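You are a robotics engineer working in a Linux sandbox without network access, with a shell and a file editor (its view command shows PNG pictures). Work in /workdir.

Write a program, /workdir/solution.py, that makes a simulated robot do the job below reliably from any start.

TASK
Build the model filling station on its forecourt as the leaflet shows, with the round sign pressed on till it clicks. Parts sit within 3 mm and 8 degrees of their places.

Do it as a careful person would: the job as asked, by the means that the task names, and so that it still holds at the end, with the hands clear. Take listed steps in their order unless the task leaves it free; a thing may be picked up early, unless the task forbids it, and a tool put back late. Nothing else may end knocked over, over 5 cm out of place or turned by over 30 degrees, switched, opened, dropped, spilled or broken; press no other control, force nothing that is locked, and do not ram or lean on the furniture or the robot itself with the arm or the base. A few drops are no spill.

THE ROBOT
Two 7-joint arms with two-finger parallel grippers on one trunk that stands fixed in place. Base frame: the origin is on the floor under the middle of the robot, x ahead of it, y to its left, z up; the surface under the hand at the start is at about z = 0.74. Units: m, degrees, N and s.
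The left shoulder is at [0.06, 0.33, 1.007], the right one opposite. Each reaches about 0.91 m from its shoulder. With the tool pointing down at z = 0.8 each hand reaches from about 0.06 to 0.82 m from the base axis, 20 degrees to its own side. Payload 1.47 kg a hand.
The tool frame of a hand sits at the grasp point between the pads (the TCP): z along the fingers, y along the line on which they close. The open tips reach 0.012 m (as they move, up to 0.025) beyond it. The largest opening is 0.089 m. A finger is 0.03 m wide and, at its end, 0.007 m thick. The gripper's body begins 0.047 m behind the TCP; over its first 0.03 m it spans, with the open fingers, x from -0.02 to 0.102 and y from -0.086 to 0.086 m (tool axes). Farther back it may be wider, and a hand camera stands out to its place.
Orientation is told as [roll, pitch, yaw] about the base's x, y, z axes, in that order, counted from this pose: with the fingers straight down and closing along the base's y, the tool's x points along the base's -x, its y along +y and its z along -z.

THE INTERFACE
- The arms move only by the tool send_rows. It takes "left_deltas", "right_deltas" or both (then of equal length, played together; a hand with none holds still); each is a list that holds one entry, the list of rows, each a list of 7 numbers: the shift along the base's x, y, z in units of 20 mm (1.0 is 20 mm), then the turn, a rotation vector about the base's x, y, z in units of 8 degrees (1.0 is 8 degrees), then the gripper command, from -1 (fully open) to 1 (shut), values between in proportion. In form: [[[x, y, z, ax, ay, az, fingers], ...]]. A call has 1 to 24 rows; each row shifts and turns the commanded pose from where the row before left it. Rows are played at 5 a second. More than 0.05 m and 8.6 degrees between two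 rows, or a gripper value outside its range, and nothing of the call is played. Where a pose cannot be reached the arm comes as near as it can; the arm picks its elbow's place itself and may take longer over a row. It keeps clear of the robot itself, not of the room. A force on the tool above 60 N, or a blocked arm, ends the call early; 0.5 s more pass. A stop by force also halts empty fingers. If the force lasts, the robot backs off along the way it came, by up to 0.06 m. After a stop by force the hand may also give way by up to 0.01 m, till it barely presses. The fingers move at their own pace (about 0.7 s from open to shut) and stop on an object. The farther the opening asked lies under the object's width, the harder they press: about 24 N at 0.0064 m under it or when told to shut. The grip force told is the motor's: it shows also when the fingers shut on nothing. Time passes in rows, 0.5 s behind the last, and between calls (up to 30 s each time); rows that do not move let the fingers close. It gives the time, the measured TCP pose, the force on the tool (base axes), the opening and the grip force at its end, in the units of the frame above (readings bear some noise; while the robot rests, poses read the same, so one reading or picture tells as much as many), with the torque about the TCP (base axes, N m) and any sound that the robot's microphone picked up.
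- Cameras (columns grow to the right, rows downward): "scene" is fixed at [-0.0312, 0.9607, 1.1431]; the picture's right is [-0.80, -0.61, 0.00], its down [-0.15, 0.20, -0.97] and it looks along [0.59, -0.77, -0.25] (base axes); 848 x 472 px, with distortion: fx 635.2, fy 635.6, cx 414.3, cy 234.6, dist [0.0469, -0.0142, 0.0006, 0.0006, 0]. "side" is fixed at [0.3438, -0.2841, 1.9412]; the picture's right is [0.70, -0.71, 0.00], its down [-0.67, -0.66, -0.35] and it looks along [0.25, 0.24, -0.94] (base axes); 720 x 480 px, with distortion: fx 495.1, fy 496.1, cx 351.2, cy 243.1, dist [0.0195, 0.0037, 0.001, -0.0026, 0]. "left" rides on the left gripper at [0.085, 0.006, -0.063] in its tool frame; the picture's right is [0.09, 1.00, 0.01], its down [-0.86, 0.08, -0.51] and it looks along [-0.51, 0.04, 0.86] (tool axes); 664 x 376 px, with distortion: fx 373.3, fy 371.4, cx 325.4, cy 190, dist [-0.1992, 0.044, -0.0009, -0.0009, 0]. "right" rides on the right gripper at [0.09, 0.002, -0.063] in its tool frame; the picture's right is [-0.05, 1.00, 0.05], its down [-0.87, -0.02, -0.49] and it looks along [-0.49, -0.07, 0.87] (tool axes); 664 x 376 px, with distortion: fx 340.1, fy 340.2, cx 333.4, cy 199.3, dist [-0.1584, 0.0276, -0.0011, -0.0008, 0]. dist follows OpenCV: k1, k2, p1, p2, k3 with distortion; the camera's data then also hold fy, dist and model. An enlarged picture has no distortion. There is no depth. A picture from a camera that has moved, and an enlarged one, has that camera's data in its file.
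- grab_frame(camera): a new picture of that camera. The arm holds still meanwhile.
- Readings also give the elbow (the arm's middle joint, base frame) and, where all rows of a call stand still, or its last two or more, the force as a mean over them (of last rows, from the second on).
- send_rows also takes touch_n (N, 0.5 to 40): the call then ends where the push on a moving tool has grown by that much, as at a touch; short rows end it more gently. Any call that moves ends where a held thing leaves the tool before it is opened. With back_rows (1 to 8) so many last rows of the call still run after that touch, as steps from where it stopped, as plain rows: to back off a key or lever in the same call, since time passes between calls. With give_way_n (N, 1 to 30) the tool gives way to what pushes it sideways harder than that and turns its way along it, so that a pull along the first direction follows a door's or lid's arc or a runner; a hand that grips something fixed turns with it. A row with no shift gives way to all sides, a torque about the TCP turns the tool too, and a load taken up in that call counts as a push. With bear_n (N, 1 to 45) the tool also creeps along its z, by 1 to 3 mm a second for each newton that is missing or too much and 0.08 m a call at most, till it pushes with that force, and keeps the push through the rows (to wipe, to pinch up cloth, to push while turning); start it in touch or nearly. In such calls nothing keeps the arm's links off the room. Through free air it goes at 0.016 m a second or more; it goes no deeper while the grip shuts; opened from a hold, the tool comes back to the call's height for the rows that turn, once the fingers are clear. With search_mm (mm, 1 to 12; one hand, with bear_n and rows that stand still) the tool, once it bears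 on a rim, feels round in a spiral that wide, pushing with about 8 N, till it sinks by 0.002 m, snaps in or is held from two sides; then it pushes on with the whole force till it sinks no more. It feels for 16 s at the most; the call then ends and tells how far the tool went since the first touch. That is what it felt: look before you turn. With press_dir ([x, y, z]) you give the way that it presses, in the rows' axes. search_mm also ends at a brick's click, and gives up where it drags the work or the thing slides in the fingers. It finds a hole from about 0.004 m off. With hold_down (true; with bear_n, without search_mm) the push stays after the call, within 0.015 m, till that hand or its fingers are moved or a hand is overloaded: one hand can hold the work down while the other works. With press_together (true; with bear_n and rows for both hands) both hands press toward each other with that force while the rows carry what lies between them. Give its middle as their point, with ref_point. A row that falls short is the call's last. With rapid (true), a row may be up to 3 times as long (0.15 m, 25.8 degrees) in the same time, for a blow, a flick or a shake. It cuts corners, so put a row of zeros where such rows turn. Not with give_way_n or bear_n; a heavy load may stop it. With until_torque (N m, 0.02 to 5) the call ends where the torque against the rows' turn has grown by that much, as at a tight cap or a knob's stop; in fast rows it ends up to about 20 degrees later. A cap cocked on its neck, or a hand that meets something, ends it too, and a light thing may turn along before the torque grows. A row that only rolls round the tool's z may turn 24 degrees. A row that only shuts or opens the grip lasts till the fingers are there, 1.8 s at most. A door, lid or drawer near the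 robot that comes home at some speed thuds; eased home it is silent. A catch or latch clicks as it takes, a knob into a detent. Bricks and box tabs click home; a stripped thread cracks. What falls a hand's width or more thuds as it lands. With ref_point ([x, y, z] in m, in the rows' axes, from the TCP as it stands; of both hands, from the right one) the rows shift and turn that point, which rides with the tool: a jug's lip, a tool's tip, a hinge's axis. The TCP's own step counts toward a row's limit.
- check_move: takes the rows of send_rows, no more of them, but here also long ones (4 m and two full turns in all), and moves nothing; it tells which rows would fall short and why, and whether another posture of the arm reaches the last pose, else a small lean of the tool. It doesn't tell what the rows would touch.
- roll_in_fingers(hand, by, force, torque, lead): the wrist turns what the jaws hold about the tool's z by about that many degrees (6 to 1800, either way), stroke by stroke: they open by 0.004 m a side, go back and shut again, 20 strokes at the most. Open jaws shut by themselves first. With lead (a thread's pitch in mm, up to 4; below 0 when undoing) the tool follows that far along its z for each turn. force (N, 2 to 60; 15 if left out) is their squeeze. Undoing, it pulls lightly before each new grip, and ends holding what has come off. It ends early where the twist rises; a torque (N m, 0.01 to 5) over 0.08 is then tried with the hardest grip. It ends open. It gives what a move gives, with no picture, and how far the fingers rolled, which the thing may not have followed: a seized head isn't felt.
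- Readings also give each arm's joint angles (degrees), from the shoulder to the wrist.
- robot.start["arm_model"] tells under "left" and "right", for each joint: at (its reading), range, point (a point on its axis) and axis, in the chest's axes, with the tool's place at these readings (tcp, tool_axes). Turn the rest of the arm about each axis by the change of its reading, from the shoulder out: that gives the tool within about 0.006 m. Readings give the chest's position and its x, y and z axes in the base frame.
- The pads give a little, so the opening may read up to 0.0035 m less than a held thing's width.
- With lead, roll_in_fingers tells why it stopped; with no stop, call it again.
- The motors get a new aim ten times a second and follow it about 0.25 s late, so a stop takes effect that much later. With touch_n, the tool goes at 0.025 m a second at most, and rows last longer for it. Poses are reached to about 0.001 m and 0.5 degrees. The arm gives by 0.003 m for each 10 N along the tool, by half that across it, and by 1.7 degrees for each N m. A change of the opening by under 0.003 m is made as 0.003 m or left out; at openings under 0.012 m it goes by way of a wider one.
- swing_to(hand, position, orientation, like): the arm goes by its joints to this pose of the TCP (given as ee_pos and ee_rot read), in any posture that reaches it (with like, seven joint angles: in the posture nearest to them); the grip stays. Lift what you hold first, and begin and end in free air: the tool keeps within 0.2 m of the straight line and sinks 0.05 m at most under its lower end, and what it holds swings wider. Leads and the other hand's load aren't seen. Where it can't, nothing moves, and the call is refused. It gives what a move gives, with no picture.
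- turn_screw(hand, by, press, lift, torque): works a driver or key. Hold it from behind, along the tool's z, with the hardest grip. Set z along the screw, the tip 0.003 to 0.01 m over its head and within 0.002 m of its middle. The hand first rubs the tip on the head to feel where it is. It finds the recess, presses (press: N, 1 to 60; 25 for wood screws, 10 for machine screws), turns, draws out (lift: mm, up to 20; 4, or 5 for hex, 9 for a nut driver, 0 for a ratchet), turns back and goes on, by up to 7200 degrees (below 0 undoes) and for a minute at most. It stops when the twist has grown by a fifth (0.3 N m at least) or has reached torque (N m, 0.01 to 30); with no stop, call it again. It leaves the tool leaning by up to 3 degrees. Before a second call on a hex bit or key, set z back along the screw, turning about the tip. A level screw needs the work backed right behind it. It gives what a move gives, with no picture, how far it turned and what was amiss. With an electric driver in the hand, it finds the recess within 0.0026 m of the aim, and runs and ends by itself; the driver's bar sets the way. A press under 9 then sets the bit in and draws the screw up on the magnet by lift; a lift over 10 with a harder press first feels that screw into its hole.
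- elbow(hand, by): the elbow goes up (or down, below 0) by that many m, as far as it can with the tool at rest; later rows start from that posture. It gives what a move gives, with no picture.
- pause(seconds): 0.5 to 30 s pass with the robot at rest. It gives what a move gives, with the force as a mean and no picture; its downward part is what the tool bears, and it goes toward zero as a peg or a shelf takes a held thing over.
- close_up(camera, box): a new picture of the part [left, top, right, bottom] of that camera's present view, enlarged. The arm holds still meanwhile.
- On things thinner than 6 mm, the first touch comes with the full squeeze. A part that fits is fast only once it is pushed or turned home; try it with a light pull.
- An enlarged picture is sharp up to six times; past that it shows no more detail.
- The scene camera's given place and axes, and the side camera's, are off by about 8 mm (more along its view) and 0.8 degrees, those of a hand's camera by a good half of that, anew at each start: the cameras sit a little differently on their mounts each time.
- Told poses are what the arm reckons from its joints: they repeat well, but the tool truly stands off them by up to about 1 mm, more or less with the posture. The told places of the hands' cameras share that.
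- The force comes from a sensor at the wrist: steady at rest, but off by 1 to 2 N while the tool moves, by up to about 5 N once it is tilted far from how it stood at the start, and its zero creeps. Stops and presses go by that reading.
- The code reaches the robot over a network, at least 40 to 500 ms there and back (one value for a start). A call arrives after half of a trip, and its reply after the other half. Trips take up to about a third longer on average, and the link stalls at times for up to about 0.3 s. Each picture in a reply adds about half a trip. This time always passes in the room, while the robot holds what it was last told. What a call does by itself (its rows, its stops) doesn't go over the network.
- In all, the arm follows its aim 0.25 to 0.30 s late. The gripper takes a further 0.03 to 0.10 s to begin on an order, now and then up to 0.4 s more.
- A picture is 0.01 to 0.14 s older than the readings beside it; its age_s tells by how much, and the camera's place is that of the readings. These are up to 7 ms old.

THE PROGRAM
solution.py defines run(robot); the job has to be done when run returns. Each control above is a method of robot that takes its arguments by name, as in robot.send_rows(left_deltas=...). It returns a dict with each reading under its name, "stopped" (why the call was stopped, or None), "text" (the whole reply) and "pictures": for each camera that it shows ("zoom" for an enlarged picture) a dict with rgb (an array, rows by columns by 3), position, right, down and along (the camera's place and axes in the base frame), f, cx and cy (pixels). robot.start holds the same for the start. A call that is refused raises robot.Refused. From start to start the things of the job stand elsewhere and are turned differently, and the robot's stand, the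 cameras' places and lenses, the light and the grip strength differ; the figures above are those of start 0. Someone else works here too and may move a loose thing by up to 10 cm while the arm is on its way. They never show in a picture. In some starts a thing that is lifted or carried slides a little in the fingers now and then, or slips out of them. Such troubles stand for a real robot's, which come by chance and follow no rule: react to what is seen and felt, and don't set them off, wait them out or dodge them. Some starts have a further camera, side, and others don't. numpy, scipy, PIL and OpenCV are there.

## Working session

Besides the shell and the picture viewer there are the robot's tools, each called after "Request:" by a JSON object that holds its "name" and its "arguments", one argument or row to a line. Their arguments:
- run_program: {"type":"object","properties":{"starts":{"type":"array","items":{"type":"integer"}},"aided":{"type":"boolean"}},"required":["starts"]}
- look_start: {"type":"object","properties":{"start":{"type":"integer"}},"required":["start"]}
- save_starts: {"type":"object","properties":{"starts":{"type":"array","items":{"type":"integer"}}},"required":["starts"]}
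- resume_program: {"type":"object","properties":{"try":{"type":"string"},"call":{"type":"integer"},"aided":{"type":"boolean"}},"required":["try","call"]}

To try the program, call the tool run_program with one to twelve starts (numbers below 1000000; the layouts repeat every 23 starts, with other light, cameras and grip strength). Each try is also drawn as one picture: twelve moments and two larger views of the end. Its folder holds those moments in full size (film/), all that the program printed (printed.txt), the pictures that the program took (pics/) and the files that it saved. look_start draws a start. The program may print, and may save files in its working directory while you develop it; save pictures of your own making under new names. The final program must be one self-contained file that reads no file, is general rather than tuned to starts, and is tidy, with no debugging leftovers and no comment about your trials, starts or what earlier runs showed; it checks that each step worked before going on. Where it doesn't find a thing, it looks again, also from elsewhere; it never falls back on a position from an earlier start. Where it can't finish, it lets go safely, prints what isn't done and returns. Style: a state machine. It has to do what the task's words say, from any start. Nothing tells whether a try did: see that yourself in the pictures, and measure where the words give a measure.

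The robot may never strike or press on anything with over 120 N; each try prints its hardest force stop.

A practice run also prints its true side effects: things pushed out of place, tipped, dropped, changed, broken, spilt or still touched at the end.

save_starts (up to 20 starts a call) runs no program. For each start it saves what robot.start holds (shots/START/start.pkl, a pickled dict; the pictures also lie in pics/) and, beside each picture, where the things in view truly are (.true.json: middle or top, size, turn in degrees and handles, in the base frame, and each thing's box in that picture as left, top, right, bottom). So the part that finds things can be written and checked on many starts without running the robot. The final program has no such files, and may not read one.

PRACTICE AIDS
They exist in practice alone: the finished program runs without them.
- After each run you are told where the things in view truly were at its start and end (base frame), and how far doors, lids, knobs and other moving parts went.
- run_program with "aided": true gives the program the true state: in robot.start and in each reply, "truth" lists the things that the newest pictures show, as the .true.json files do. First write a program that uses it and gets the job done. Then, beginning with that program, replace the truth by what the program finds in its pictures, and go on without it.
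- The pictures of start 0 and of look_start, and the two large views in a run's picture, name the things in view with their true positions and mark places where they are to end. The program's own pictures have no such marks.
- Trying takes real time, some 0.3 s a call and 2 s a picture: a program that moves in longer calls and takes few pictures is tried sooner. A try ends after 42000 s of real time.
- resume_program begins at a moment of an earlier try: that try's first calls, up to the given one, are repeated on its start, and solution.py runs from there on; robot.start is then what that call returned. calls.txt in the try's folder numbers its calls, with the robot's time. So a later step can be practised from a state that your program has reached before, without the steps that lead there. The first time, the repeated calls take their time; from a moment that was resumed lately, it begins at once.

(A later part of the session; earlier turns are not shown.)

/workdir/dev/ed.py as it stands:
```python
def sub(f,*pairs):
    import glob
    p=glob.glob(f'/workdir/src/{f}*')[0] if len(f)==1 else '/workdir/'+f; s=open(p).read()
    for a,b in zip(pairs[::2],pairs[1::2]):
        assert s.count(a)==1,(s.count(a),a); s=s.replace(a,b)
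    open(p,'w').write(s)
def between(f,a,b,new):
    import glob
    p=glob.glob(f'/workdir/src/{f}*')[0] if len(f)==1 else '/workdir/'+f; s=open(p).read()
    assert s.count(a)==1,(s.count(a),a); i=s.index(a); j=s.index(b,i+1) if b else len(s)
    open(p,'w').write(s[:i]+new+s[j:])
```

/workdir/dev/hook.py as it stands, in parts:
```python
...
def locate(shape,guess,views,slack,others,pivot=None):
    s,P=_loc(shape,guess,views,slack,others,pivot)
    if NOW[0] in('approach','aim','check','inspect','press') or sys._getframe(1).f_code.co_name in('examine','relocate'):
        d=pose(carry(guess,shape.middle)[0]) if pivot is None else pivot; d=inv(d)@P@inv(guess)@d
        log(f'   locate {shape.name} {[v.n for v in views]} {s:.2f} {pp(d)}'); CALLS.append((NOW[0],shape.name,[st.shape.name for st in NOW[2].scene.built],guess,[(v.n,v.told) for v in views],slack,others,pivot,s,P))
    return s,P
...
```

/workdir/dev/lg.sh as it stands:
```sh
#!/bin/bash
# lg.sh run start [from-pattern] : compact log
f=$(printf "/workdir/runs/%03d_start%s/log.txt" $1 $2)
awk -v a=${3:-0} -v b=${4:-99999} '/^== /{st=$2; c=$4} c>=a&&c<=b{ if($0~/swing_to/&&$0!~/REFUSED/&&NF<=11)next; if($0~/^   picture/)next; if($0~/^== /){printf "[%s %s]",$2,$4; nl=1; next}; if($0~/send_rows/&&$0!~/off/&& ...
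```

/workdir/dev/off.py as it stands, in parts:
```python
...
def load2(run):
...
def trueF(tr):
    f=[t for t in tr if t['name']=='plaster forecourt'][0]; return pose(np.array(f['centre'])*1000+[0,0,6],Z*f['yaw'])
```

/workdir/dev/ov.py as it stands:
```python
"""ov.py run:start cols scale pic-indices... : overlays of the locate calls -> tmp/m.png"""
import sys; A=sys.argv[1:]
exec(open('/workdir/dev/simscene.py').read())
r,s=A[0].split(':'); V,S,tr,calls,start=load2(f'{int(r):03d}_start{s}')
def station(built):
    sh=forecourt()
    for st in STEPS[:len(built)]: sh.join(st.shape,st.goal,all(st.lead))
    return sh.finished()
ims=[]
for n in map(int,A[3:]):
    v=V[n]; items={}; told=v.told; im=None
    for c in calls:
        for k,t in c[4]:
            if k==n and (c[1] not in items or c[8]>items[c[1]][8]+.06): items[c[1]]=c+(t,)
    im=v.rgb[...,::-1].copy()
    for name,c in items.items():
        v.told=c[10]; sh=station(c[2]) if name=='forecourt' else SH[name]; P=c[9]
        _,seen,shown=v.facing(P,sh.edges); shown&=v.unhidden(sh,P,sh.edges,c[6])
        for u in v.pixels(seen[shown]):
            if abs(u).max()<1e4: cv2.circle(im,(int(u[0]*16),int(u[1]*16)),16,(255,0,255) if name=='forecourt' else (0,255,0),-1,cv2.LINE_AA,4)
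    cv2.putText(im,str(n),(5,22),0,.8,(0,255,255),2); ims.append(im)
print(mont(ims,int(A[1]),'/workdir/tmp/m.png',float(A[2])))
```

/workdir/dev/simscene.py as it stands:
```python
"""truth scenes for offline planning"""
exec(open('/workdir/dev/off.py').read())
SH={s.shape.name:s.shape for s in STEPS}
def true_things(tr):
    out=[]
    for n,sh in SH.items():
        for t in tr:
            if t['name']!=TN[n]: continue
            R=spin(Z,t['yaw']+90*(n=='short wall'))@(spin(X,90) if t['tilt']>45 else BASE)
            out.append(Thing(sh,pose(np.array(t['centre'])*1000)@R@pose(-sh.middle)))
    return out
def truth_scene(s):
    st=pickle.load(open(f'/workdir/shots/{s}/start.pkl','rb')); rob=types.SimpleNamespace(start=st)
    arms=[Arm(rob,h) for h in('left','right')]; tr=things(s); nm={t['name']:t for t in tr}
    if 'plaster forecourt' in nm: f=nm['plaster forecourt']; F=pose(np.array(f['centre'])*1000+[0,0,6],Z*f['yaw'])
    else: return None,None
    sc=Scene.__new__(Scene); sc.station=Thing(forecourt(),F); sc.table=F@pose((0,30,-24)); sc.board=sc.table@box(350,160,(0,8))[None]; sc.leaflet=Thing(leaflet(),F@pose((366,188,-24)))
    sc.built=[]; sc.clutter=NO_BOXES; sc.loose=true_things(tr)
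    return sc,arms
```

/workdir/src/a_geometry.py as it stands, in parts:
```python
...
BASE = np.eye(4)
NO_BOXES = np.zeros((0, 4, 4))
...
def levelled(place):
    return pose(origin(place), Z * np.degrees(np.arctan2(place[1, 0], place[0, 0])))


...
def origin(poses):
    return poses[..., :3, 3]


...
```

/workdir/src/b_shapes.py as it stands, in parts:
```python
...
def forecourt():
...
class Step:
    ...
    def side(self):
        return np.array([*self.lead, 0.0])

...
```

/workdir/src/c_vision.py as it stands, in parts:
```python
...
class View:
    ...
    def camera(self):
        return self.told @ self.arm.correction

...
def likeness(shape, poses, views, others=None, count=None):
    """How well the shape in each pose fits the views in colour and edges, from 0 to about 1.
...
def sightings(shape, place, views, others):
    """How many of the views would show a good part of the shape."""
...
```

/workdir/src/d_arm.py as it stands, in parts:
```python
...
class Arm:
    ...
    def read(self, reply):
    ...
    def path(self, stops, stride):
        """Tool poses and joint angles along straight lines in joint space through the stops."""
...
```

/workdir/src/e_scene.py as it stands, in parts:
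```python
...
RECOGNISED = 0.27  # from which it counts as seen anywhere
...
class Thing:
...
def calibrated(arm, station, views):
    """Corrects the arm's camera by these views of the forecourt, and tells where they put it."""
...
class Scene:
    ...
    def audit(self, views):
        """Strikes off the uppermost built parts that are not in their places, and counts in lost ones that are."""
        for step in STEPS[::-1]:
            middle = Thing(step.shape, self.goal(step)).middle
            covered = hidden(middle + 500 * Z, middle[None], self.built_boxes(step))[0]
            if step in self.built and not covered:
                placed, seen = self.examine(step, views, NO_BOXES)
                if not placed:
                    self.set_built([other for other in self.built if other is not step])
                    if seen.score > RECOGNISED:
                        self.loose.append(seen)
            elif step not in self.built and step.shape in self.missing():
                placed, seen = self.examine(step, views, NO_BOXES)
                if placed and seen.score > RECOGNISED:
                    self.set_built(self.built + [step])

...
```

Request:
{"name": "run_program", "arguments": {
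  "starts": [48,53,29,35,37,41],
  "aided": true
}}

```text
start 48: the program ran to its end; ended at 1484 s after 700 calls; force stops 0; side effects: none; picture: runs/034_start48/film.png
truly, at the start (base frame, m): shop front middle [0.843, 0.241, 0.789], turned 82.0 degrees; long shop wall middle [0.739, 0.256, 0.789], turned 82.0 degrees; short shop wall middle [0.796, 0.288, 0.789], turned 172.0 degrees; short shop wall middle [0.759, 0.209, 0.789], turned 162.0 degrees; shop roof middle [0.664, 0.282, 0.76], turned 89.0 degrees; red fuel pump middle [0.647, -0.265, 0.78], turned 63.0 degrees; green fuel pump middle [0.663, -0.235, 0.78], turned -177.0 degrees; canopy column middle [0.768, -0.196, 0.801], turned -117.0 degrees; canopy column middle [0.733, -0.281, 0.801], turned 92.0 degrees; station canopy middle [0.466, -0.241, 0.755], turned -153.0 degrees; sign pole middle [0.73, -0.333, 0.801], turned 93.0 degrees; model taxi middle [0.58, 0.331, 0.768], turned 44.0 degrees; round sign middle [0.61, -0.299, 0.757], turned -158.0 degrees; plaster forecourt middle [0.653, 0.003, 0.761], turned -98.0 degrees
truly, at the end (base frame, m): shop front middle [0.675, -0.083, 0.795], turned -98.0 degrees; long shop wall middle [0.719, -0.09, 0.795], turned -98.0 degrees; short shop wall middle [0.705, -0.036, 0.795], turned 82.0 degrees; short shop wall middle [0.69, -0.137, 0.795], turned 82.0 degrees; shop roof middle [0.697, -0.086, 0.838], turned -98.0 degrees; red fuel pump middle [0.648, 0.064, 0.792], turned -98.0 degrees; green fuel pump middle [0.642, 0.025, 0.792], turned -98.0 degrees; canopy column middle [0.636, -0.015, 0.807], turned 172.0 degrees; canopy column middle [0.653, 0.104, 0.807], turned -98.0 degrees; station canopy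 middle [0.645, 0.044, 0.859], turned -98.0 degrees; sign pole middle [0.573, -0.105, 0.805], turned 82.0 degrees; model taxi middle [0.59, 0.053, 0.782], turned -98.0 degrees; round sign middle [0.573, -0.105, 0.876], turned 82.0 degrees
The filling station is built.
goals shop fr 675,-83,795; long wa 719,-89,795; short w 704,-35,795; short w 690,-136,795; roof 697,-86,838; red pum 647,65,792; green p 642,25,792; column 653,104,807; column 636,-14,807; canopy 645,45,859; pole 573,-105,805; taxi 591,52,783; sign 573,-105,875; F [651.0, 3.7, 766.9]
robot 1484 s real 2128 s calls 700 pics 152 MB 643

start 53: the program ran to its end; ended at 1332 s after 769 calls; force stops 0; side effects: none; picture: runs/034_start53/film.png
truly, at the start (base frame, m): shop front middle [0.457, -0.324, 0.792], turned 77.0 degrees; long shop wall middle [0.577, -0.356, 0.792], turned 82.0 degrees; short shop wall middle [0.519, -0.388, 0.792], turned -8.0 degrees; short shop wall middle [0.51, -0.291, 0.792], turned -13.0 degrees; shop roof middle [0.663, -0.368, 0.763], turned 94.0 degrees; red fuel pump middle [0.634, 0.103, 0.783], turned 122.0 degrees; green fuel pump middle [0.661, 0.185, 0.783], turned 72.0 degrees; canopy column middle [0.552, 0.125, 0.804], turned -98.0 degrees; canopy column middle [0.585, 0.181, 0.804], turned 117.0 degrees; station canopy middle [0.765, 0.104, 0.76], turned 141.0 degrees; sign pole middle [0.568, 0.234, 0.804], turned -98.0 degrees; model taxi middle [0.748, -0.44, 0.767], turned 123.0 degrees; round sign middle [0.612, 0.218, 0.76], turned -114.0 degrees; model filling station leaflet middle [0.435, 0.299, 0.878], turned 82.0 degrees; club t-shirt middle [0.366, -0.093, 0.783], its own corners (two of the hem, then the upper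 outer ends) [[0.384, -0.014, 0.748], [0.39, -0.096, 0.747], [0.268, -0.098, 0.749], [0.441, -0.045, 0.75]], the middle of its top edge [0.302, -0.178, 0.747], 17% lying open; blue project board middle [0.635, -0.1, 0.756], turned 82.0 degrees
truly, at the end (base frame, m): shop front middle [0.641, -0.017, 0.798], turned 82.0 degrees; long shop wall middle [0.597, -0.01, 0.798], turned 82.0 degrees; short shop wall middle [0.626, 0.037, 0.798], turned -98.0 degrees; short shop wall middle [0.611, -0.065, 0.798], turned -98.0 degrees; shop roof middle [0.62, -0.014, 0.841], turned -98.0 degrees; red fuel pump middle [0.668, -0.165, 0.795], turned -98.0 degrees; green fuel pump middle [0.674, -0.125, 0.795], turned 82.0 degrees; canopy column middle [0.662, -0.204, 0.81], turned 172.0 degrees; canopy column middle [0.679, -0.085, 0.81], turned 172.0 degrees; station canopy middle [0.671, -0.145, 0.862], turned 82.0 degrees; sign pole middle [0.744, 0.004, 0.808], turned 82.0 degrees; model taxi middle [0.725, -0.152, 0.784], turned 82.0 degrees; round sign middle [0.744, 0.004, 0.878], turned 82.0 degrees; model filling station leaflet middle [0.435, 0.299, 0.878], turned 82.0 degrees
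bring: stopped in row 4 (right hand): the held thing left the tool; the commanded pose is now the measured one
The filling station is built.
goals shop fr 641,-17,799; long wa 598,-11,799; short w 612,-64,799; short w 627,37,799; roof 619,-14,842; red pum 669,-164,797; green p 674,-125,797; column 663,-204,812; column 680,-85,812; canopy 672,-144,863; pole 743,5,809; taxi 725,-152,787; sign 743,5,879; F [665.3, -103.1, 771.3]
robot 1332 s real 2043 s calls 769 pics 174 MB 703

start 29: the program ran to its end; ended at 1208 s after 648 calls; force stops 0; side effects: none; picture: runs/034_start29/film.png
truly, at the start (base frame, m): shop front middle [0.748, 0.317, 0.796], turned 87.0 degrees; long shop wall middle [0.65, 0.323, 0.796], turned 91.0 degrees; short shop wall middle [0.687, 0.371, 0.796], turned -167.0 degrees; short shop wall middle [0.702, 0.295, 0.796], turned 169.0 degrees; shop roof middle [0.592, 0.306, 0.767], turned -98.0 degrees; red fuel pump middle [0.683, -0.197, 0.787], turned -2.0 degrees; green fuel pump middle [0.689, -0.152, 0.787], turned -25.0 degrees; canopy column middle [0.781, -0.154, 0.808], turned -75.0 degrees; canopy column middle [0.806, -0.193, 0.808], turned 93.0 degrees; station canopy middle [0.569, -0.218, 0.764], turned 120.0 degrees; sign pole middle [0.786, -0.237, 0.808], turned 80.0 degrees; model taxi middle [0.424, 0.284, 0.767], turned 70.0 degrees; round sign middle [0.686, -0.272, 0.764], turned -85.0 degrees; plaster forecourt middle [0.64, 0.059, 0.768], turned -85.0 degrees; blue project board middle [0.669, 0.062, 0.76], turned -85.0 degrees
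truly, at the end (base frame, m): shop front middle [0.682, -0.021, 0.802], turned -85.0 degrees; long shop wall middle [0.725, -0.018, 0.802], turned -85.0 degrees; short shop wall middle [0.708, -0.07, 0.802], turned 95.0 degrees; short shop wall middle [0.7, 0.032, 0.802], turned 95.0 degrees; shop roof middle [0.704, -0.02, 0.845], turned 95.0 degrees; red fuel pump middle [0.622, 0.116, 0.799], turned -86.0 degrees; green fuel pump middle [0.625, 0.077, 0.799], turned 95.0 degrees; canopy column middle [0.618, 0.156, 0.814], turned -85.0 degrees; canopy column middle [0.629, 0.036, 0.814], turned -175.0 degrees; station canopy middle [0.623, 0.096, 0.866], turned -85.0 degrees; sign pole middle [0.589, -0.065, 0.812], turned -85.0 degrees; model taxi middle [0.424, 0.284, 0.767], turned 70.0 degrees; round sign middle [0.594, -0.065, 0.884], turned 95.0 degrees; plaster forecourt middle [0.639, 0.057, 0.768], turned -85.0 degrees; blue project board middle [0.67, 0.062, 0.76], turned -85.0 degrees; club t-shirt middle [0.933, 0.117, 0.787], its own corners (two of the hem, then the upper outer ends) [[0.934, 0.036, 0.752], [0.909, 0.114, 0.751], [1.028, 0.144, 0.753], [0.871, 0.052, 0.754]], the middle of its top edge [0.976, 0.214, 0.752], 17% lying open
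Traceback (most recent call last):
  File "solution.py", line 2120, in run
    B.run()
    ~~~~~^^
  File "solution.py", line 1566, in run
    state = state()
  File "solution.py", line 2074, in g
    try: nxt=f(s)
             ~^^^
  File "solution.py", line 1960, in inspect
    self.look_over_station()
    ~~~~~~~~~~~~~~~~~~~~~~^^
  File "solution.py", line 1628, in look_over_station
    scene.audit(views)
    ~~~~~~~~~~~^^^^^^^
  File "solution.py", line 1231, in audit
    self.loose += [seen] * (seen.score > RECOGNISED)
                  ~~~~~~~^~~~~~~~~~~~~~~~~~~~~~~~~~~
TypeError: can't multiply sequence by non-int of type 'numpy.bool'

goals shop fr 680,-23,798; long wa 724,-19,798; short w 698,30,798; short w 706,-72,798; roof 702,-21,842; red pum 622,116,796; green p 625,76,796; column 619,155,811; column 628,36,811; canopy 624,96,862; pole 585,-66,808; taxi 570,92,786; sign 585,-66,878; F [638.3, 56.6, 770.4]
robot 1208 s real 1910 s calls 648 pics 154 MB 634

start 35: the program ran to its end; ended at 1023 s after 575 calls; force stops 0; side effects: none; picture: runs/034_start35/film.png
truly, at the start (base frame, m): shop front middle [0.671, 0.288, 0.784], turned 92.0 degrees; long shop wall middle [0.776, 0.292, 0.784], turned 92.0 degrees; short shop wall middle [0.698, 0.332, 0.784], turned -179.0 degrees; short shop wall middle [0.702, 0.257, 0.784], turned 179.0 degrees; shop roof middle [0.553, 0.25, 0.756], turned 16.0 degrees; red fuel pump middle [0.706, -0.226, 0.776], turned 102.0 degrees; green fuel pump middle [0.68, -0.196, 0.776], turned -35.0 degrees; canopy column middle [0.773, -0.202, 0.797], turned -177.0 degrees; canopy column middle [0.772, -0.255, 0.797], turned 105.0 degrees; station canopy middle [0.525, -0.25, 0.752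], turned -169.0 degrees; sign pole middle [0.786, -0.29, 0.796], turned 92.0 degrees; model taxi middle [0.347, 0.292, 0.755], turned 93.0 degrees; round sign middle [0.699, -0.309, 0.753], turned 90.0 degrees; plaster forecourt middle [0.63, 0.025, 0.756], turned -88.0 degrees; blue project board middle [0.66, 0.026, 0.748], turned -88.0 degrees
truly, at the end (base frame, m): shop front middle [0.668, -0.057, 0.79], turned -88.0 degrees; long shop wall middle [0.712, -0.055, 0.79], turned 92.0 degrees; short shop wall middle [0.692, -0.107, 0.79], turned 92.0 degrees; short shop wall middle [0.689, -0.005, 0.79], turned -88.0 degrees; shop roof middle [0.691, -0.057, 0.834], turned 92.0 degrees; red fuel pump middle [0.615, 0.084, 0.788], turned -88.0 degrees; green fuel pump middle [0.617, 0.043, 0.788], turned -88.0 degrees; canopy column middle [0.614, 0.123, 0.803], turned -88.0 degrees; canopy column middle [0.618, 0.003, 0.803], turned -88.0 degrees; station canopy middle [0.616, 0.063, 0.854], turned 92.0 degrees; sign pole middle [0.571, -0.097, 0.8], turned 92.0 degrees; model taxi middle [0.565, 0.061, 0.778], turned -88.0 degrees; round sign middle [0.571, -0.097, 0.871], turned 91.0 degrees; plaster forecourt middle [0.629, 0.024, 0.756], turned -88.0 degrees; blue project board middle [0.66, 0.026, 0.748], turned -88.0 degrees; club t-shirt middle [0.926, 0.069, 0.775], its own corners (two of the hem, then the upper outer ends) [[0.923, -0.013, 0.74], [0.902, 0.067, 0.74], [1.022, 0.091, 0.741], [0.861, 0.007, 0.743]], the middle of its top edge [0.974, 0.164, 0.74], 17% lying open
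Traceback (most recent call last):
  File "solution.py", line 2120, in run
    B.run()
    ~~~~~^^
  File "solution.py", line 1566, in run
    state = state()
  File "solution.py", line 2074, in g
    try: nxt=f(s)
             ~^^^
  File "solution.py", line 1960, in inspect
    self.look_over_station()
    ~~~~~~~~~~~~~~~~~~~~~~^^
  File "solution.py", line 1628, in look_over_station
    scene.audit(views)
    ~~~~~~~~~~~^^^^^^^
  File "solution.py", line 1231, in audit
    self.loose += [seen] * (seen.score > RECOGNISED)
                  ~~~~~~~^~~~~~~~~~~~~~~~~~~~~~~~~~~
TypeError: can't multiply sequence by non-int of type 'numpy.bool'

goals shop fr 668,-56,790; long wa 712,-55,790; short w 688,-5,790; short w 691,-107,790; roof 690,-56,833; red pum 615,84,788; green p 616,44,788; column 614,124,802; column 618,4,802; canopy 616,64,854; pole 571,-95,800; taxi 562,62,778; sign 571,-95,870; F [629.1, 24.5, 762.2]
robot 1022 s real 1593 s calls 575 pics 132 MB 615

start 37: the program ran to its end; ended at 1325 s after 758 calls; force stops 0; side effects: none; picture: runs/034_start37/film.png
truly, at the start (base frame, m): shop front middle [0.767, 0.402, 0.796], turned -89.0 degrees; long shop wall middle [0.662, 0.4, 0.796], turned -89.0 degrees; short shop wall middle [0.713, 0.441, 0.796], turned -179.0 degrees; short shop wall middle [0.697, 0.341, 0.796], turned -175.0 degrees; shop roof middle [0.593, 0.37, 0.767], turned 107.0 degrees; red fuel pump middle [0.666, -0.136, 0.787], turned 128.0 degrees; green fuel pump middle [0.67, -0.094, 0.787], turned 100.0 degrees; canopy column middle [0.76, -0.047, 0.808], turned 98.0 degrees; canopy column middle [0.773, -0.105, 0.808], turned 21.0 degrees; station canopy middle [0.468, -0.136, 0.762],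 turned 40.0 degrees; sign pole middle [0.766, -0.158, 0.808], turned 95.0 degrees; model taxi middle [0.459, 0.459, 0.77], turned 30.0 degrees; round sign middle [0.637, -0.183, 0.764], turned -6.0 degrees
truly, at the end (base frame, m): shop front middle [0.654, 0.056, 0.802], turned -89.0 degrees; long shop wall middle [0.699, 0.056, 0.802], turned 91.0 degrees; short shop wall middle [0.676, 0.107, 0.802], turned -89.0 degrees; short shop wall middle [0.678, 0.005, 0.802], turned 91.0 degrees; shop roof middle [0.677, 0.056, 0.845], turned 91.0 degrees; red fuel pump middle [0.603, 0.197, 0.799], turned 91.0 degrees; green fuel pump middle [0.604, 0.156, 0.799], turned 91.0 degrees; canopy column middle [0.603, 0.236, 0.814], turned 1.0 degrees; canopy column middle [0.605, 0.117, 0.814], turned 91.0 degrees; station canopy middle [0.604, 0.176, 0.866], turned 92.0 degrees; sign pole middle [0.557, 0.017, 0.812], turned 91.0 degrees; model taxi middle [0.552, 0.175, 0.788], turned -89.0 degrees; round sign middle [0.557, 0.017, 0.882], turned 91.0 degrees
bring: stopped (right hand): the held thing left the tool; the commanded pose is now the measured one
The filling station is built.
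goals shop fr 654,56,802; long wa 698,57,802; short w 675,107,802; short w 676,5,802; roof 676,56,845; red pum 604,198,800; green p 605,158,800; column 604,238,814; column 605,118,814; canopy 604,178,866; pole 556,19,812; taxi 550,177,790; sign 556,19,882; F [616.9, 137.7, 774.1]
robot 1325 s real 1970 s calls 758 pics 178 MB 657

start 41: the program ran to its end; ended at 1438 s after 837 calls; force stops 0; side effects: none; picture: runs/034_start41/film.png
truly, at the start (base frame, m): shop front middle [0.49, -0.228, 0.793], turned -99.0 degrees; long shop wall middle [0.594, -0.243, 0.793], turned -99.0 degrees; short shop wall middle [0.556, -0.261, 0.793], turned -6.0 degrees; short shop wall middle [0.533, -0.173, 0.793], turned 150.0 degrees; shop roof middle [0.684, -0.234, 0.765], turned 29.0 degrees; red fuel pump middle [0.684, 0.273, 0.785], turned -103.0 degrees; green fuel pump middle [0.68, 0.229, 0.785], turned -81.0 degrees; canopy column middle [0.584, 0.213, 0.806], turned 174.0 degrees; canopy column middle [0.578, 0.292, 0.806], turned -99.0 degrees; station canopy middle [0.814, 0.337, 0.761], turned -176.0 degrees; sign pole middle [0.61, 0.357, 0.805], turned -91.0 degrees; model taxi middle [0.856, -0.265, 0.764], turned 109.0 degrees; round sign middle [0.624, 0.313, 0.762], turned 48.0 degrees; club t-shirt middle [0.383, 0.019, 0.784], its own corners (two of the hem, then the upper outer ends) [[0.401, 0.099, 0.749], [0.407, 0.016, 0.749], [0.285, 0.015, 0.75], [0.459, 0.068, 0.752]], the middle of its top edge [0.319, -0.065, 0.749], 17% lying open; model filling station leaflet middle [0.453, 0.412, 0.88], turned 81.0 degrees; blue project board middle [0.652, 0.013, 0.757], turned 81.0 degrees
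truly, at the end (base frame, m): shop front middle [0.659, 0.094, 0.799], turned 82.0 degrees; long shop wall middle [0.616, 0.101, 0.799], turned 81.0 degrees; short shop wall middle [0.644, 0.148, 0.799], turned -98.0 degrees; short shop wall middle [0.629, 0.047, 0.799], turned -98.0 degrees; shop roof middle [0.638, 0.098, 0.843], turned -98.0 degrees; red fuel pump middle [0.686, -0.053, 0.797], turned -99.0 degrees; green fuel pump middle [0.691, -0.014, 0.797], turned -99.0 degrees; canopy column middle [0.698, 0.026, 0.812], turned -99.0 degrees; canopy column middle [0.68, -0.092, 0.812], turned 171.0 degrees; station canopy middle [0.689, -0.033, 0.863], turned 81.0 degrees; sign pole middle [0.762, 0.116, 0.809], turned -99.0 degrees; model taxi middle [0.742, -0.04, 0.786], turned 81.0 degrees; round sign middle [0.762, 0.116, 0.88], turned 80.0 degrees; model filling station leaflet middle [0.453, 0.412, 0.88], turned 81.0 degrees
The filling station is built.
goals shop fr 661,95,799; long wa 618,101,799; short w 632,48,799; short w 647,148,799; roof 640,98,842; red pum 688,-53,796; green p 694,-13,796; column 683,-92,811; column 700,27,811; canopy 691,-33,863; pole 764,116,809; taxi 745,-41,787; sign 764,116,879; F [685.2, 8.5, 770.9]
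robot 1438 s real 2157 s calls 837 pics 180 MB 643
```

```bash
cd /workdir && python3 - <<'EOF'
import sys; sys.path.insert(0,'dev')
from ed import *
sub('e','''                    self.loose += [seen] * (seen.score > RECOGNISED)
''','''                    if seen.score > RECOGNISED:
                        self.loose.append(seen)
''')
EOF
grep -n "\] \* (\|\] \* bool" src/*.py | cut -c1-160; grep -n "PLAN pole\|PLAN sign" runs/034_start29/log.txt; grep -n "cal \[" runs/034_start29/log.txt | cut -c1-200; dev/lg.sh 34 29 575 650 | cut -c1-135 | head -70
```

```text
src/c_vision.py:63:        return seen[..., :2] * (self.focal / np.maximum(seen[..., 2:], 1)) + self.centre
src/c_vision.py:116:        agreement = view.features[(*cell, -2)] * (a * a - b * b) + view.features[(*cell, -1)] * 2 * a * b
src/d_arm.py:251:            return [[joints]] * bool(gap > ROOM) + ways + list(escapes(joints, [raised]))
src/g_job.py:35:        undone += ["click of the sign"] * (not self.clicked)
911:   PLAN pole right w8.0 tilt 30/30 [-1.1, 0.0, 86.1] [180.0, -30.0, 180.0] 
929:   PLAN pole right w8.0 tilt 20/20 [0.8, 0.0, 69.9] [180.0, -20.0, 0.0] 
997:   PLAN sign right w44.0 tilt 3/94 [6.7, -18.3, 37.7] [-85.0, -44.8, -7.1] 
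48:   cal ['[-0.6, -5.1, 5.4] [-0.3, -0.5, 0.4]', '[-1.6, -0.3, 0.9] [-0.2, 0.8, 0.4]'] [640.4, 58.9, 770.5] [0.0, 0.0, -85.3] leaflet [363.3, 192.7, -24.0] [0.0, 0.0, 0.2]
[seat 583] #584 r 8 {touch_n: 3.5} off [0.7,1.1,1.8] [-0.1,0.0,0.1] F [-1.6,0.5,0.4] w 8.0 stopped in row 7 (right hand): the force on 
 #585 r 8 {bear_n: 7,give_way_n: 1.5} off [0.7,1.2,1.8] [-0.3,-0.2,0.2] F [-1.3,-0.7,7.6] w 8.0  
[let_go 585] #586 r 1  off [0.7,1.2,1.8] [-0.3,-0.2,0.2] F [-1.6,0.3,0.1] w 18.0  
[check 587] locate forecourt [138] 0.77 [0.0,-0.2,-0.0] [0.0,0.0,0.0]
 locate forecourt [139] 0.38 [1.3,2.1,-1.1] [0.1,-0.0,0.2]
 locate pole [138,139] 0.66 [-0.1,0.1,-0.5] [-0.3,-0.1,0.9]
 locate pole [138,139] 0.64 [0.1,-0.8,-0.5] [-1.4,-0.2,2.5]
[choose 589] review 0s missing [] 
 PLAN sign right w44.0 tilt 3/94 [6.7,-18.3,37.7] [-85.0,-44.8,-7.1] 
[approach 599] locate sign [143] 0.90 [-0.1,-0.6,-0.0] [0.0,-0.1,-0.8]
[take 604] #606 r 16 {touch_n: 4} F [-0.5,1.1,1.6] w 54.0  
[bring 608][aim 612] locate forecourt [144] 0.47 [0.7,-0.4,0.5] [-0.0,0.0,-0.1]
 locate forecourt [145] 0.56 [2.1,-1.8,-2.1] [0.0,-0.0,0.3]
 locate sign [144,145] 0.60 [-0.1,-0.9,-0.4] [-1.3,2.3,-6.0]
 locate sign [144,145] 0.59 [-0.1,-0.8,-0.5] [-1.6,2.6,-6.0]
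 reconcile [-0.1,0.0,0.1] [0.0,0.0,-0.0] [0.1,-0.1,-0.1] [-0.1,0.0,-0.4]
[bring 615][aim 618] locate forecourt [146] 0.55 [-0.5,0.4,0.0] [-0.0,0.0,0.1]
 locate forecourt [147] 0.39 [-0.6,-1.1,0.2] [-0.0,-0.1,0.4]
 locate sign [146,147] 0.67 [-2.9,0.0,2.3] [-0.8,-0.5,-0.5]
 locate sign [146,147] 0.66 [-2.9,0.1,2.4] [-0.5,-0.8,-0.4]
 reconcile [-0.0,0.0,0.0] [-0.0,-0.0,-0.0] [-0.0,-0.0,0.0] [0.1,-0.1,0.2]
[lower 622] #623 r 9 {touch_n: 4} off [0.0,0.6,9.1] [-0.0,0.0,0.1] F [-0.4,-0.6,0.8] w 43.6  
 #624 r 1  off [-0.3,-0.7,9.0] [-0.0,0.0,0.1] F [-0.4,-0.6,0.8] w 43.6  
 #625 r 1  off [0.1,-0.5,8.9] [-0.0,0.0,0.1] F [-0.3,-0.6,0.8] w 43.6  
 #626 r 1  off [0.5,0.6,8.7] [-0.0,0.0,-0.0] F [-0.3,-0.7,0.8] w 43.6  
 #627 r 1  off [0.3,0.5,8.7] [-0.0,0.0,-0.0] F [-0.2,-0.8,0.7] w 43.6  
[seat 627] #628 r 12 {touch_n: 3.5} off [-0.1,0.2,3.9] [0.3,0.1,-0.1] F [-0.3,-1.0,1.1] w 43.6 stopped in row 10 (right hand): the forc
 #629 r 8 {bear_n: 7,give_way_n: 1.5} off [-0.7,1.8,3.7] [0.9,0.3,-0.0] F [-0.1,-0.8,7.0] w 43.6  
[let_go 629] #630 r 1  off [-0.6,1.7,3.6] [0.9,0.3,-0.1] F [-0.3,-0.9,0.8] w 53.6  
[check 631] locate forecourt [148] 0.58 [1.1,0.4,0.3] [-0.0,0.0,0.1]
 locate forecourt [149] 0.31 [3.0,-1.6,-2.6] [0.1,0.1,-0.0]
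 locate sign [148,149] 0.33 [3.9,-0.1,2.7] [0.2,0.4,0.7]
 locate sign [148,149] 0.67 [6.6,1.2,1.5] [0.0,4.2,-0.2]
[inspect 633] locate forecourt [150,151,152,153] 0.37 [-1.6,-0.5,-0.1] [0.0,0.0,0.4]
 locate forecourt [150,151,152,153] 0.37 [-0.0,-0.1,-0.1] [0.0,0.0,-0.0]
 locate forecourt [150,151,152,153] 0.11 [1.5,-4.0,0.1] [-0.0,-0.0,-0.5]
 locate forecourt [150,151,152,153] 0.48 [-6.5,3.3,-0.2] [0.0,0.0,-3.4]
 locate forecourt [150,151,152,153] 0.07 [2.9,-0.3,-0.0] [0.0,0.0,-3.2]
 locate forecourt [150,151,152,153] 0.48 [1.1,-20.2,-0.2] [0.0,0.0,-0.3]
 locate forecourt [150,151,152,153] 0.08 [-6.1,11.2,0.0] [0.0,0.0,1.9]
 locate sign [150,151,152,153] 0.09 [4.8,0.6,1.8] [0.0,-0.1,-0.6]
 locate sign [150,151,152,153] 0.14 [7.9,-0.9,-1.8] [-0.8,2.2,1.1]
!! TypeError("cant multiply sequence by non-int of type numpy.bool")
Traceback (most recent call last):
 File "solution.py",line 2120,in run
 B.run()
 ~~~~~^^
 File "solution.py",line 1566,in run
 state = state()
 File "solution.py",line 2074,in g
 try: nxt=f(s)
 File "solution.py",line 1960,in inspect
 self.look_over_station()
 ~~~~~~~~~~~~~~~~~~~~~~^^
 File "solution.py",line 1628,in look_over_station
 scene.audit(views)
 ~~~~~~~~~~~^^^^^^^
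 File "solution.py",line 1231,in audit
 self.loose += [seen] * (seen.score > RECOGNISED)
TypeError: cant multiply sequence by non-int of type numpy.bool
```

```bash
cd /workdir && cat > tmp/cal.py <<'EOF'
import sys; A=sys.argv[1:]
exec(open('/workdir/dev/simscene.py').read())
for run in A:
    V,S,tr,calls,start=load2(run); F=trueF(S[11]['truth'])
    for s in S[:12]: s['gains']=None; s['correction']=BASE
    sh=forecourt(); st=Thing(sh,levelled(locate(sh,F,[V[i] for i in range(4)],(10,10,12,1,1,3),NO_BOXES)[1])); out=[str((origin(st.place)-origin(F)).round())]
    for k in (4,8):
        vs=[V[i] for i in range(k,k+4)]; arm=vs[0].arm
        for v in vs: v.arm=arm
        try: P=calibrated(arm,st,vs)
        except Trouble as e: out.append('FAIL'); continue
        out.append(f"{arm.side[0]} {(origin(P)-origin(F)).round(1)} {np.int32([100*likeness(sh,P[None],[v],NO_BOXES)[0] for v in vs])}")
    print(run[9:],*out,flush=True)
EOF
(python3 tmp/cal.py 034_start29 034_start41 034_start35 034_start37 034_start48 034_start53 033_start31 > tmp/o1 &  python3 tmp/cal.py 033_start32 033_start34 032_start24 032_start26 032_start27 032_start28 032_start30 > tmp/o2; wait; cat tmp/o1 tmp/o2)
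```

```text
29 [0. 1. 1.] r [-0.6  0.7 -0.9] [90 84 83 83] l [ 1.4 -0.8 -6. ] [79 75 82 82]
41 [-3.  6.  9.] r [ 0.7 -0.2  0.6] [ 98  92  96 100] l [ 1.6 -0.4 -2.5] [90 91 81 91]
35 [-1. -1.  2.] r [ 1.8  0.1 -0.6] [84 76 84 82] l [0.1 0.5 0.2] [98 98 96 92]
37 [ 3.  7. -4.] r [ 0.2 -1.  -0.6] [89 90 81 95] l [-0.3  0.7  0.4] [97 99 95 97]
48 [ 3. -1.  3.] r [-0.4  0.8 -0.2] [99 98 93 86] l [0.2 0.7 0.2] [87 92 87 86]
53 [-1.  1. -0.] r [0.2 1.  1.1] [95 87 77 83] l [-0.9  0.6  1.1] [94 93 89 96]
31 [6. 4. 1.] r [ 0.5 -0.5  0.1] [89 87 90 85] l [-0.1 -0.   0.8] [93 98 91 96]
32 [-1.  3.  7.] r [-0.2 -1.2  0.6] [100  91  92 100] l [-0.1 -0.7 -0.2] [99 94 84 97]
34 [-1.  0.  3.] r [-0.5  0.3  0.3] [96 92 92 93] l [0.1 0.1 0.4] [85 95 90 87]
24 [-3.  3. 17.] r [-0.3  0.7  0.8] [89 97 90 93] l [-0.1 -0.3 -0.3] [86 91 85 99]
26 [ 2.  1. -3.] r [ 0.4 -0.2  0.2] [88 76 86 85] l [ 0.8 -0.7 -0.9] [80 79 78 83]
27 [-0. -1.  2.] r [0.5 0.6 0.8] [95 94 85 89] l [ 1.8  0.1 -0.5] [103  94  91 102]
28 [ 4.  3. -8.] r [-0.  -1.5  1.3] [91 90 90 91] l [0.8 0.3 0.6] [ 96 100  94  94]
30 [-8.  0. -3.] r [-0.2 -0.  -0.4] [92 89 77 95] l [-0.8 -0.3  0.9] [83 89 75 94]
```

```bash
cd /workdir && cat > tmp/cal2.py <<'EOF'
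import sys; A=sys.argv[1:]
exec(open('/workdir/dev/simscene.py').read())
sv=lambda vs:np.linalg.svd((lambda R:(R-R.mean(0)).reshape(-1,3))(np.array([v.camera[:3,:3] for v in vs])),compute_uv=False)[-1]
for run in A:
    V,S,tr,calls,start=load2(run); F=trueF(S[11]['truth'])
    for s in S[:12]: s['gains']=None; s['correction']=BASE
    sh=forecourt(); st=Thing(sh,F); out=[]
    for k in (4,8):
        vs=[V[i] for i in range(k,k+4)]; arm=vs[0].arm; more=[V[i] for i in range(12,24) if S[i]['side']==arm.side]
        for v in vs+more: v.arm=arm
        P=calibrated(arm,st,vs); more=[v for v in more if sightings(sh,P,[v],NO_BOXES)]; P2=calibrated(arm,Thing(sh,P),vs+more)
        out.append(f"| {sv(vs):.2f} {norm(origin(P)-origin(F)):.1f} +{len(more)} {sv(vs+more):.2f} {(origin(P2)-origin(F)).round(1)}")
    print(run[9:],*out,flush=True)
EOF
(python3 tmp/cal2.py 034_start29 034_start41 034_start35 034_start37 034_start53 > tmp/o1 &  python3 tmp/cal2.py 033_start32 032_start26 032_start27 032_start28 032_start30 > tmp/o2; wait; cat tmp/o1 tmp/o2); grep -n "PLAN taxi" runs/034_start35/log.txt | cut -c1-100;  dev/lg.sh 34 35 540 575 | cut -c1-110 | head -24
```

```text
29 | 0.36 1.3 +2 0.88 [-0.7  0.5 -0.7] | 0.23 6.2 +3 0.63 [ 0.3  0.  -2.6]
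41 | 0.22 1.0 +3 0.86 [ 1.  0. -0.] | 0.13 3.0 +3 0.47 [ 0.5  0.1 -0.3]
35 | 0.73 1.8 +2 0.96 [ 1.8  0.1 -0.7] | 0.56 0.6 +2 0.75 [0.1 0.5 0.2]
37 | 0.61 1.2 +1 0.64 [ 0.1 -1.1 -0.6] | 0.85 0.8 +4 0.99 [-0.2  0.7  0.1]
53 | 0.72 1.5 +3 1.17 [0.2 1.1 0.6] | 0.23 1.6 +3 0.76 [-0.4  0.4 -0.2]
32 | 0.13 1.3 +3 0.83 [ 0.  -1.1  0.3] | 0.93 0.7 +3 1.09 [-0.  -0.6 -0.2]
26 | 0.36 0.5 +1 0.38 [ 0.5 -0.2 -0.1] | 0.37 1.4 +3 1.15 [ 0.8 -0.8 -0.7]
27 | 0.63 1.1 +3 1.02 [0.5 0.6 0.7] | 0.23 1.8 +2 0.54 [ 1.7  0.2 -0.3]
28 | 0.13 1.9 +2 0.35 [-0.  -1.6  1.4] | 0.65 1.1 +4 0.83 [0.6 0.4 1. ]
30 | 0.98 0.5 +2 1.16 [-0.3 -0.1 -0.4] | 0.20 1.2 +3 0.67 [-1.  -0.1  1.2]
849:   PLAN taxi left w42.2 tilt 60/60 [-52.4, 0.0, 33.9] [180.0, -60.0, 0.0] 
[bring 541] #546 l 8 {touch_n: 6} F [0.0,-0.5,-0.8] w 42.0  
[aim 546] locate forecourt [124] 0.41 [-2.2,-3.5,0.5] [-0.0,0.0,0.1]
 locate forecourt [125] 0.49 [-0.5,0.1,-0.9] [0.1,0.1,0.1]
 locate taxi [124,125] 0.70 [0.2,-0.4,0.5] [-0.5,0.1,-0.5]
 locate taxi [124,125] 0.70 [0.2,-0.4,0.5] [-0.4,0.0,-0.2]
 locate taxi [124,125] 0.49 [-11.3,0.1,-7.8] [-0.1,6.6,-1.1]
 reconcile [0.2,0.1,-0.2] [0.0,-0.0,-0.2] [-0.2,0.1,0.1] [-0.1,0.1,-0.1]
[lower 550] #551 l 9 {touch_n: 4} off [-0.1,1.1,5.3] [-0.2,-0.0,-0.1] F [0.3,0.2,-0.9] w 42.0  
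 #552 l 1  off [0.7,-0.1,4.8] [-0.2,-0.0,-0.1] F [0.5,0.4,-0.9] w 42.0  
 #553 l 1  off [-0.4,-0.5,4.5] [-0.2,-0.0,-0.1] F [0.4,0.2,-0.7] w 42.0  
 #554 l 1  off [-0.1,0.9,5.5] [-0.2,-0.0,-0.2] F [0.2,0.3,-0.8] w 42.0  
 #555 l 1  off [-0.4,-0.7,5.2] [-0.2,-0.0,-0.1] F [0.2,-0.1,-1.1] w 42.0  
[seat 555] #556 l 9 {touch_n: 3.5} off [-0.0,0.2,2.4] [-0.1,-0.0,-0.1] F [0.4,0.3,0.5] w 42.0 stopped in row 7
 #557 l 8 {bear_n: 7,give_way_n: 1.5} off [0.5,1.0,2.4] [0.4,-0.3,-0.1] F [-0.1,-0.4,6.9] w 42.0  
[let_go 557] #558 l 1  off [0.4,0.8,2.3] [0.4,-0.3,-0.1] F [0.4,0.1,0.0] w 52.5  
[check 559] locate forecourt [126] 0.49 [-2.6,0.5,-0.2] [-0.0,0.0,0.4]
 locate forecourt [127] 0.41 [-0.7,0.1,-0.9] [0.2,0.1,0.3]
 locate taxi [126,127] 0.68 [2.9,-0.9,1.4] [-0.2,-0.8,-0.3]
 locate taxi [126,127] 0.69 [3.0,-0.9,1.5] [-0.0,-2.9,-0.3]
[inspect 561] locate forecourt [128,129,130,131] 0.65 [0.1,0.4,-0.0] [0.0,-0.0,-0.1]
 locate taxi [128,129,130,131] 0.56 [2.9,-1.0,1.2] [-0.1,-1.2,-0.4]
 locate taxi [128,129,130,131] 0.57 [3.0,-1.0,1.3] [-0.2,-3.1,-0.3]
!! TypeError("cant multiply sequence by non-int of type numpy.bool")
Traceback (most recent call last):
```

```bash
cd /workdir && python3 dev/ov.py 34:35 2 1 124 125 126 127
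```

```text
(754, 1328, 3)
```

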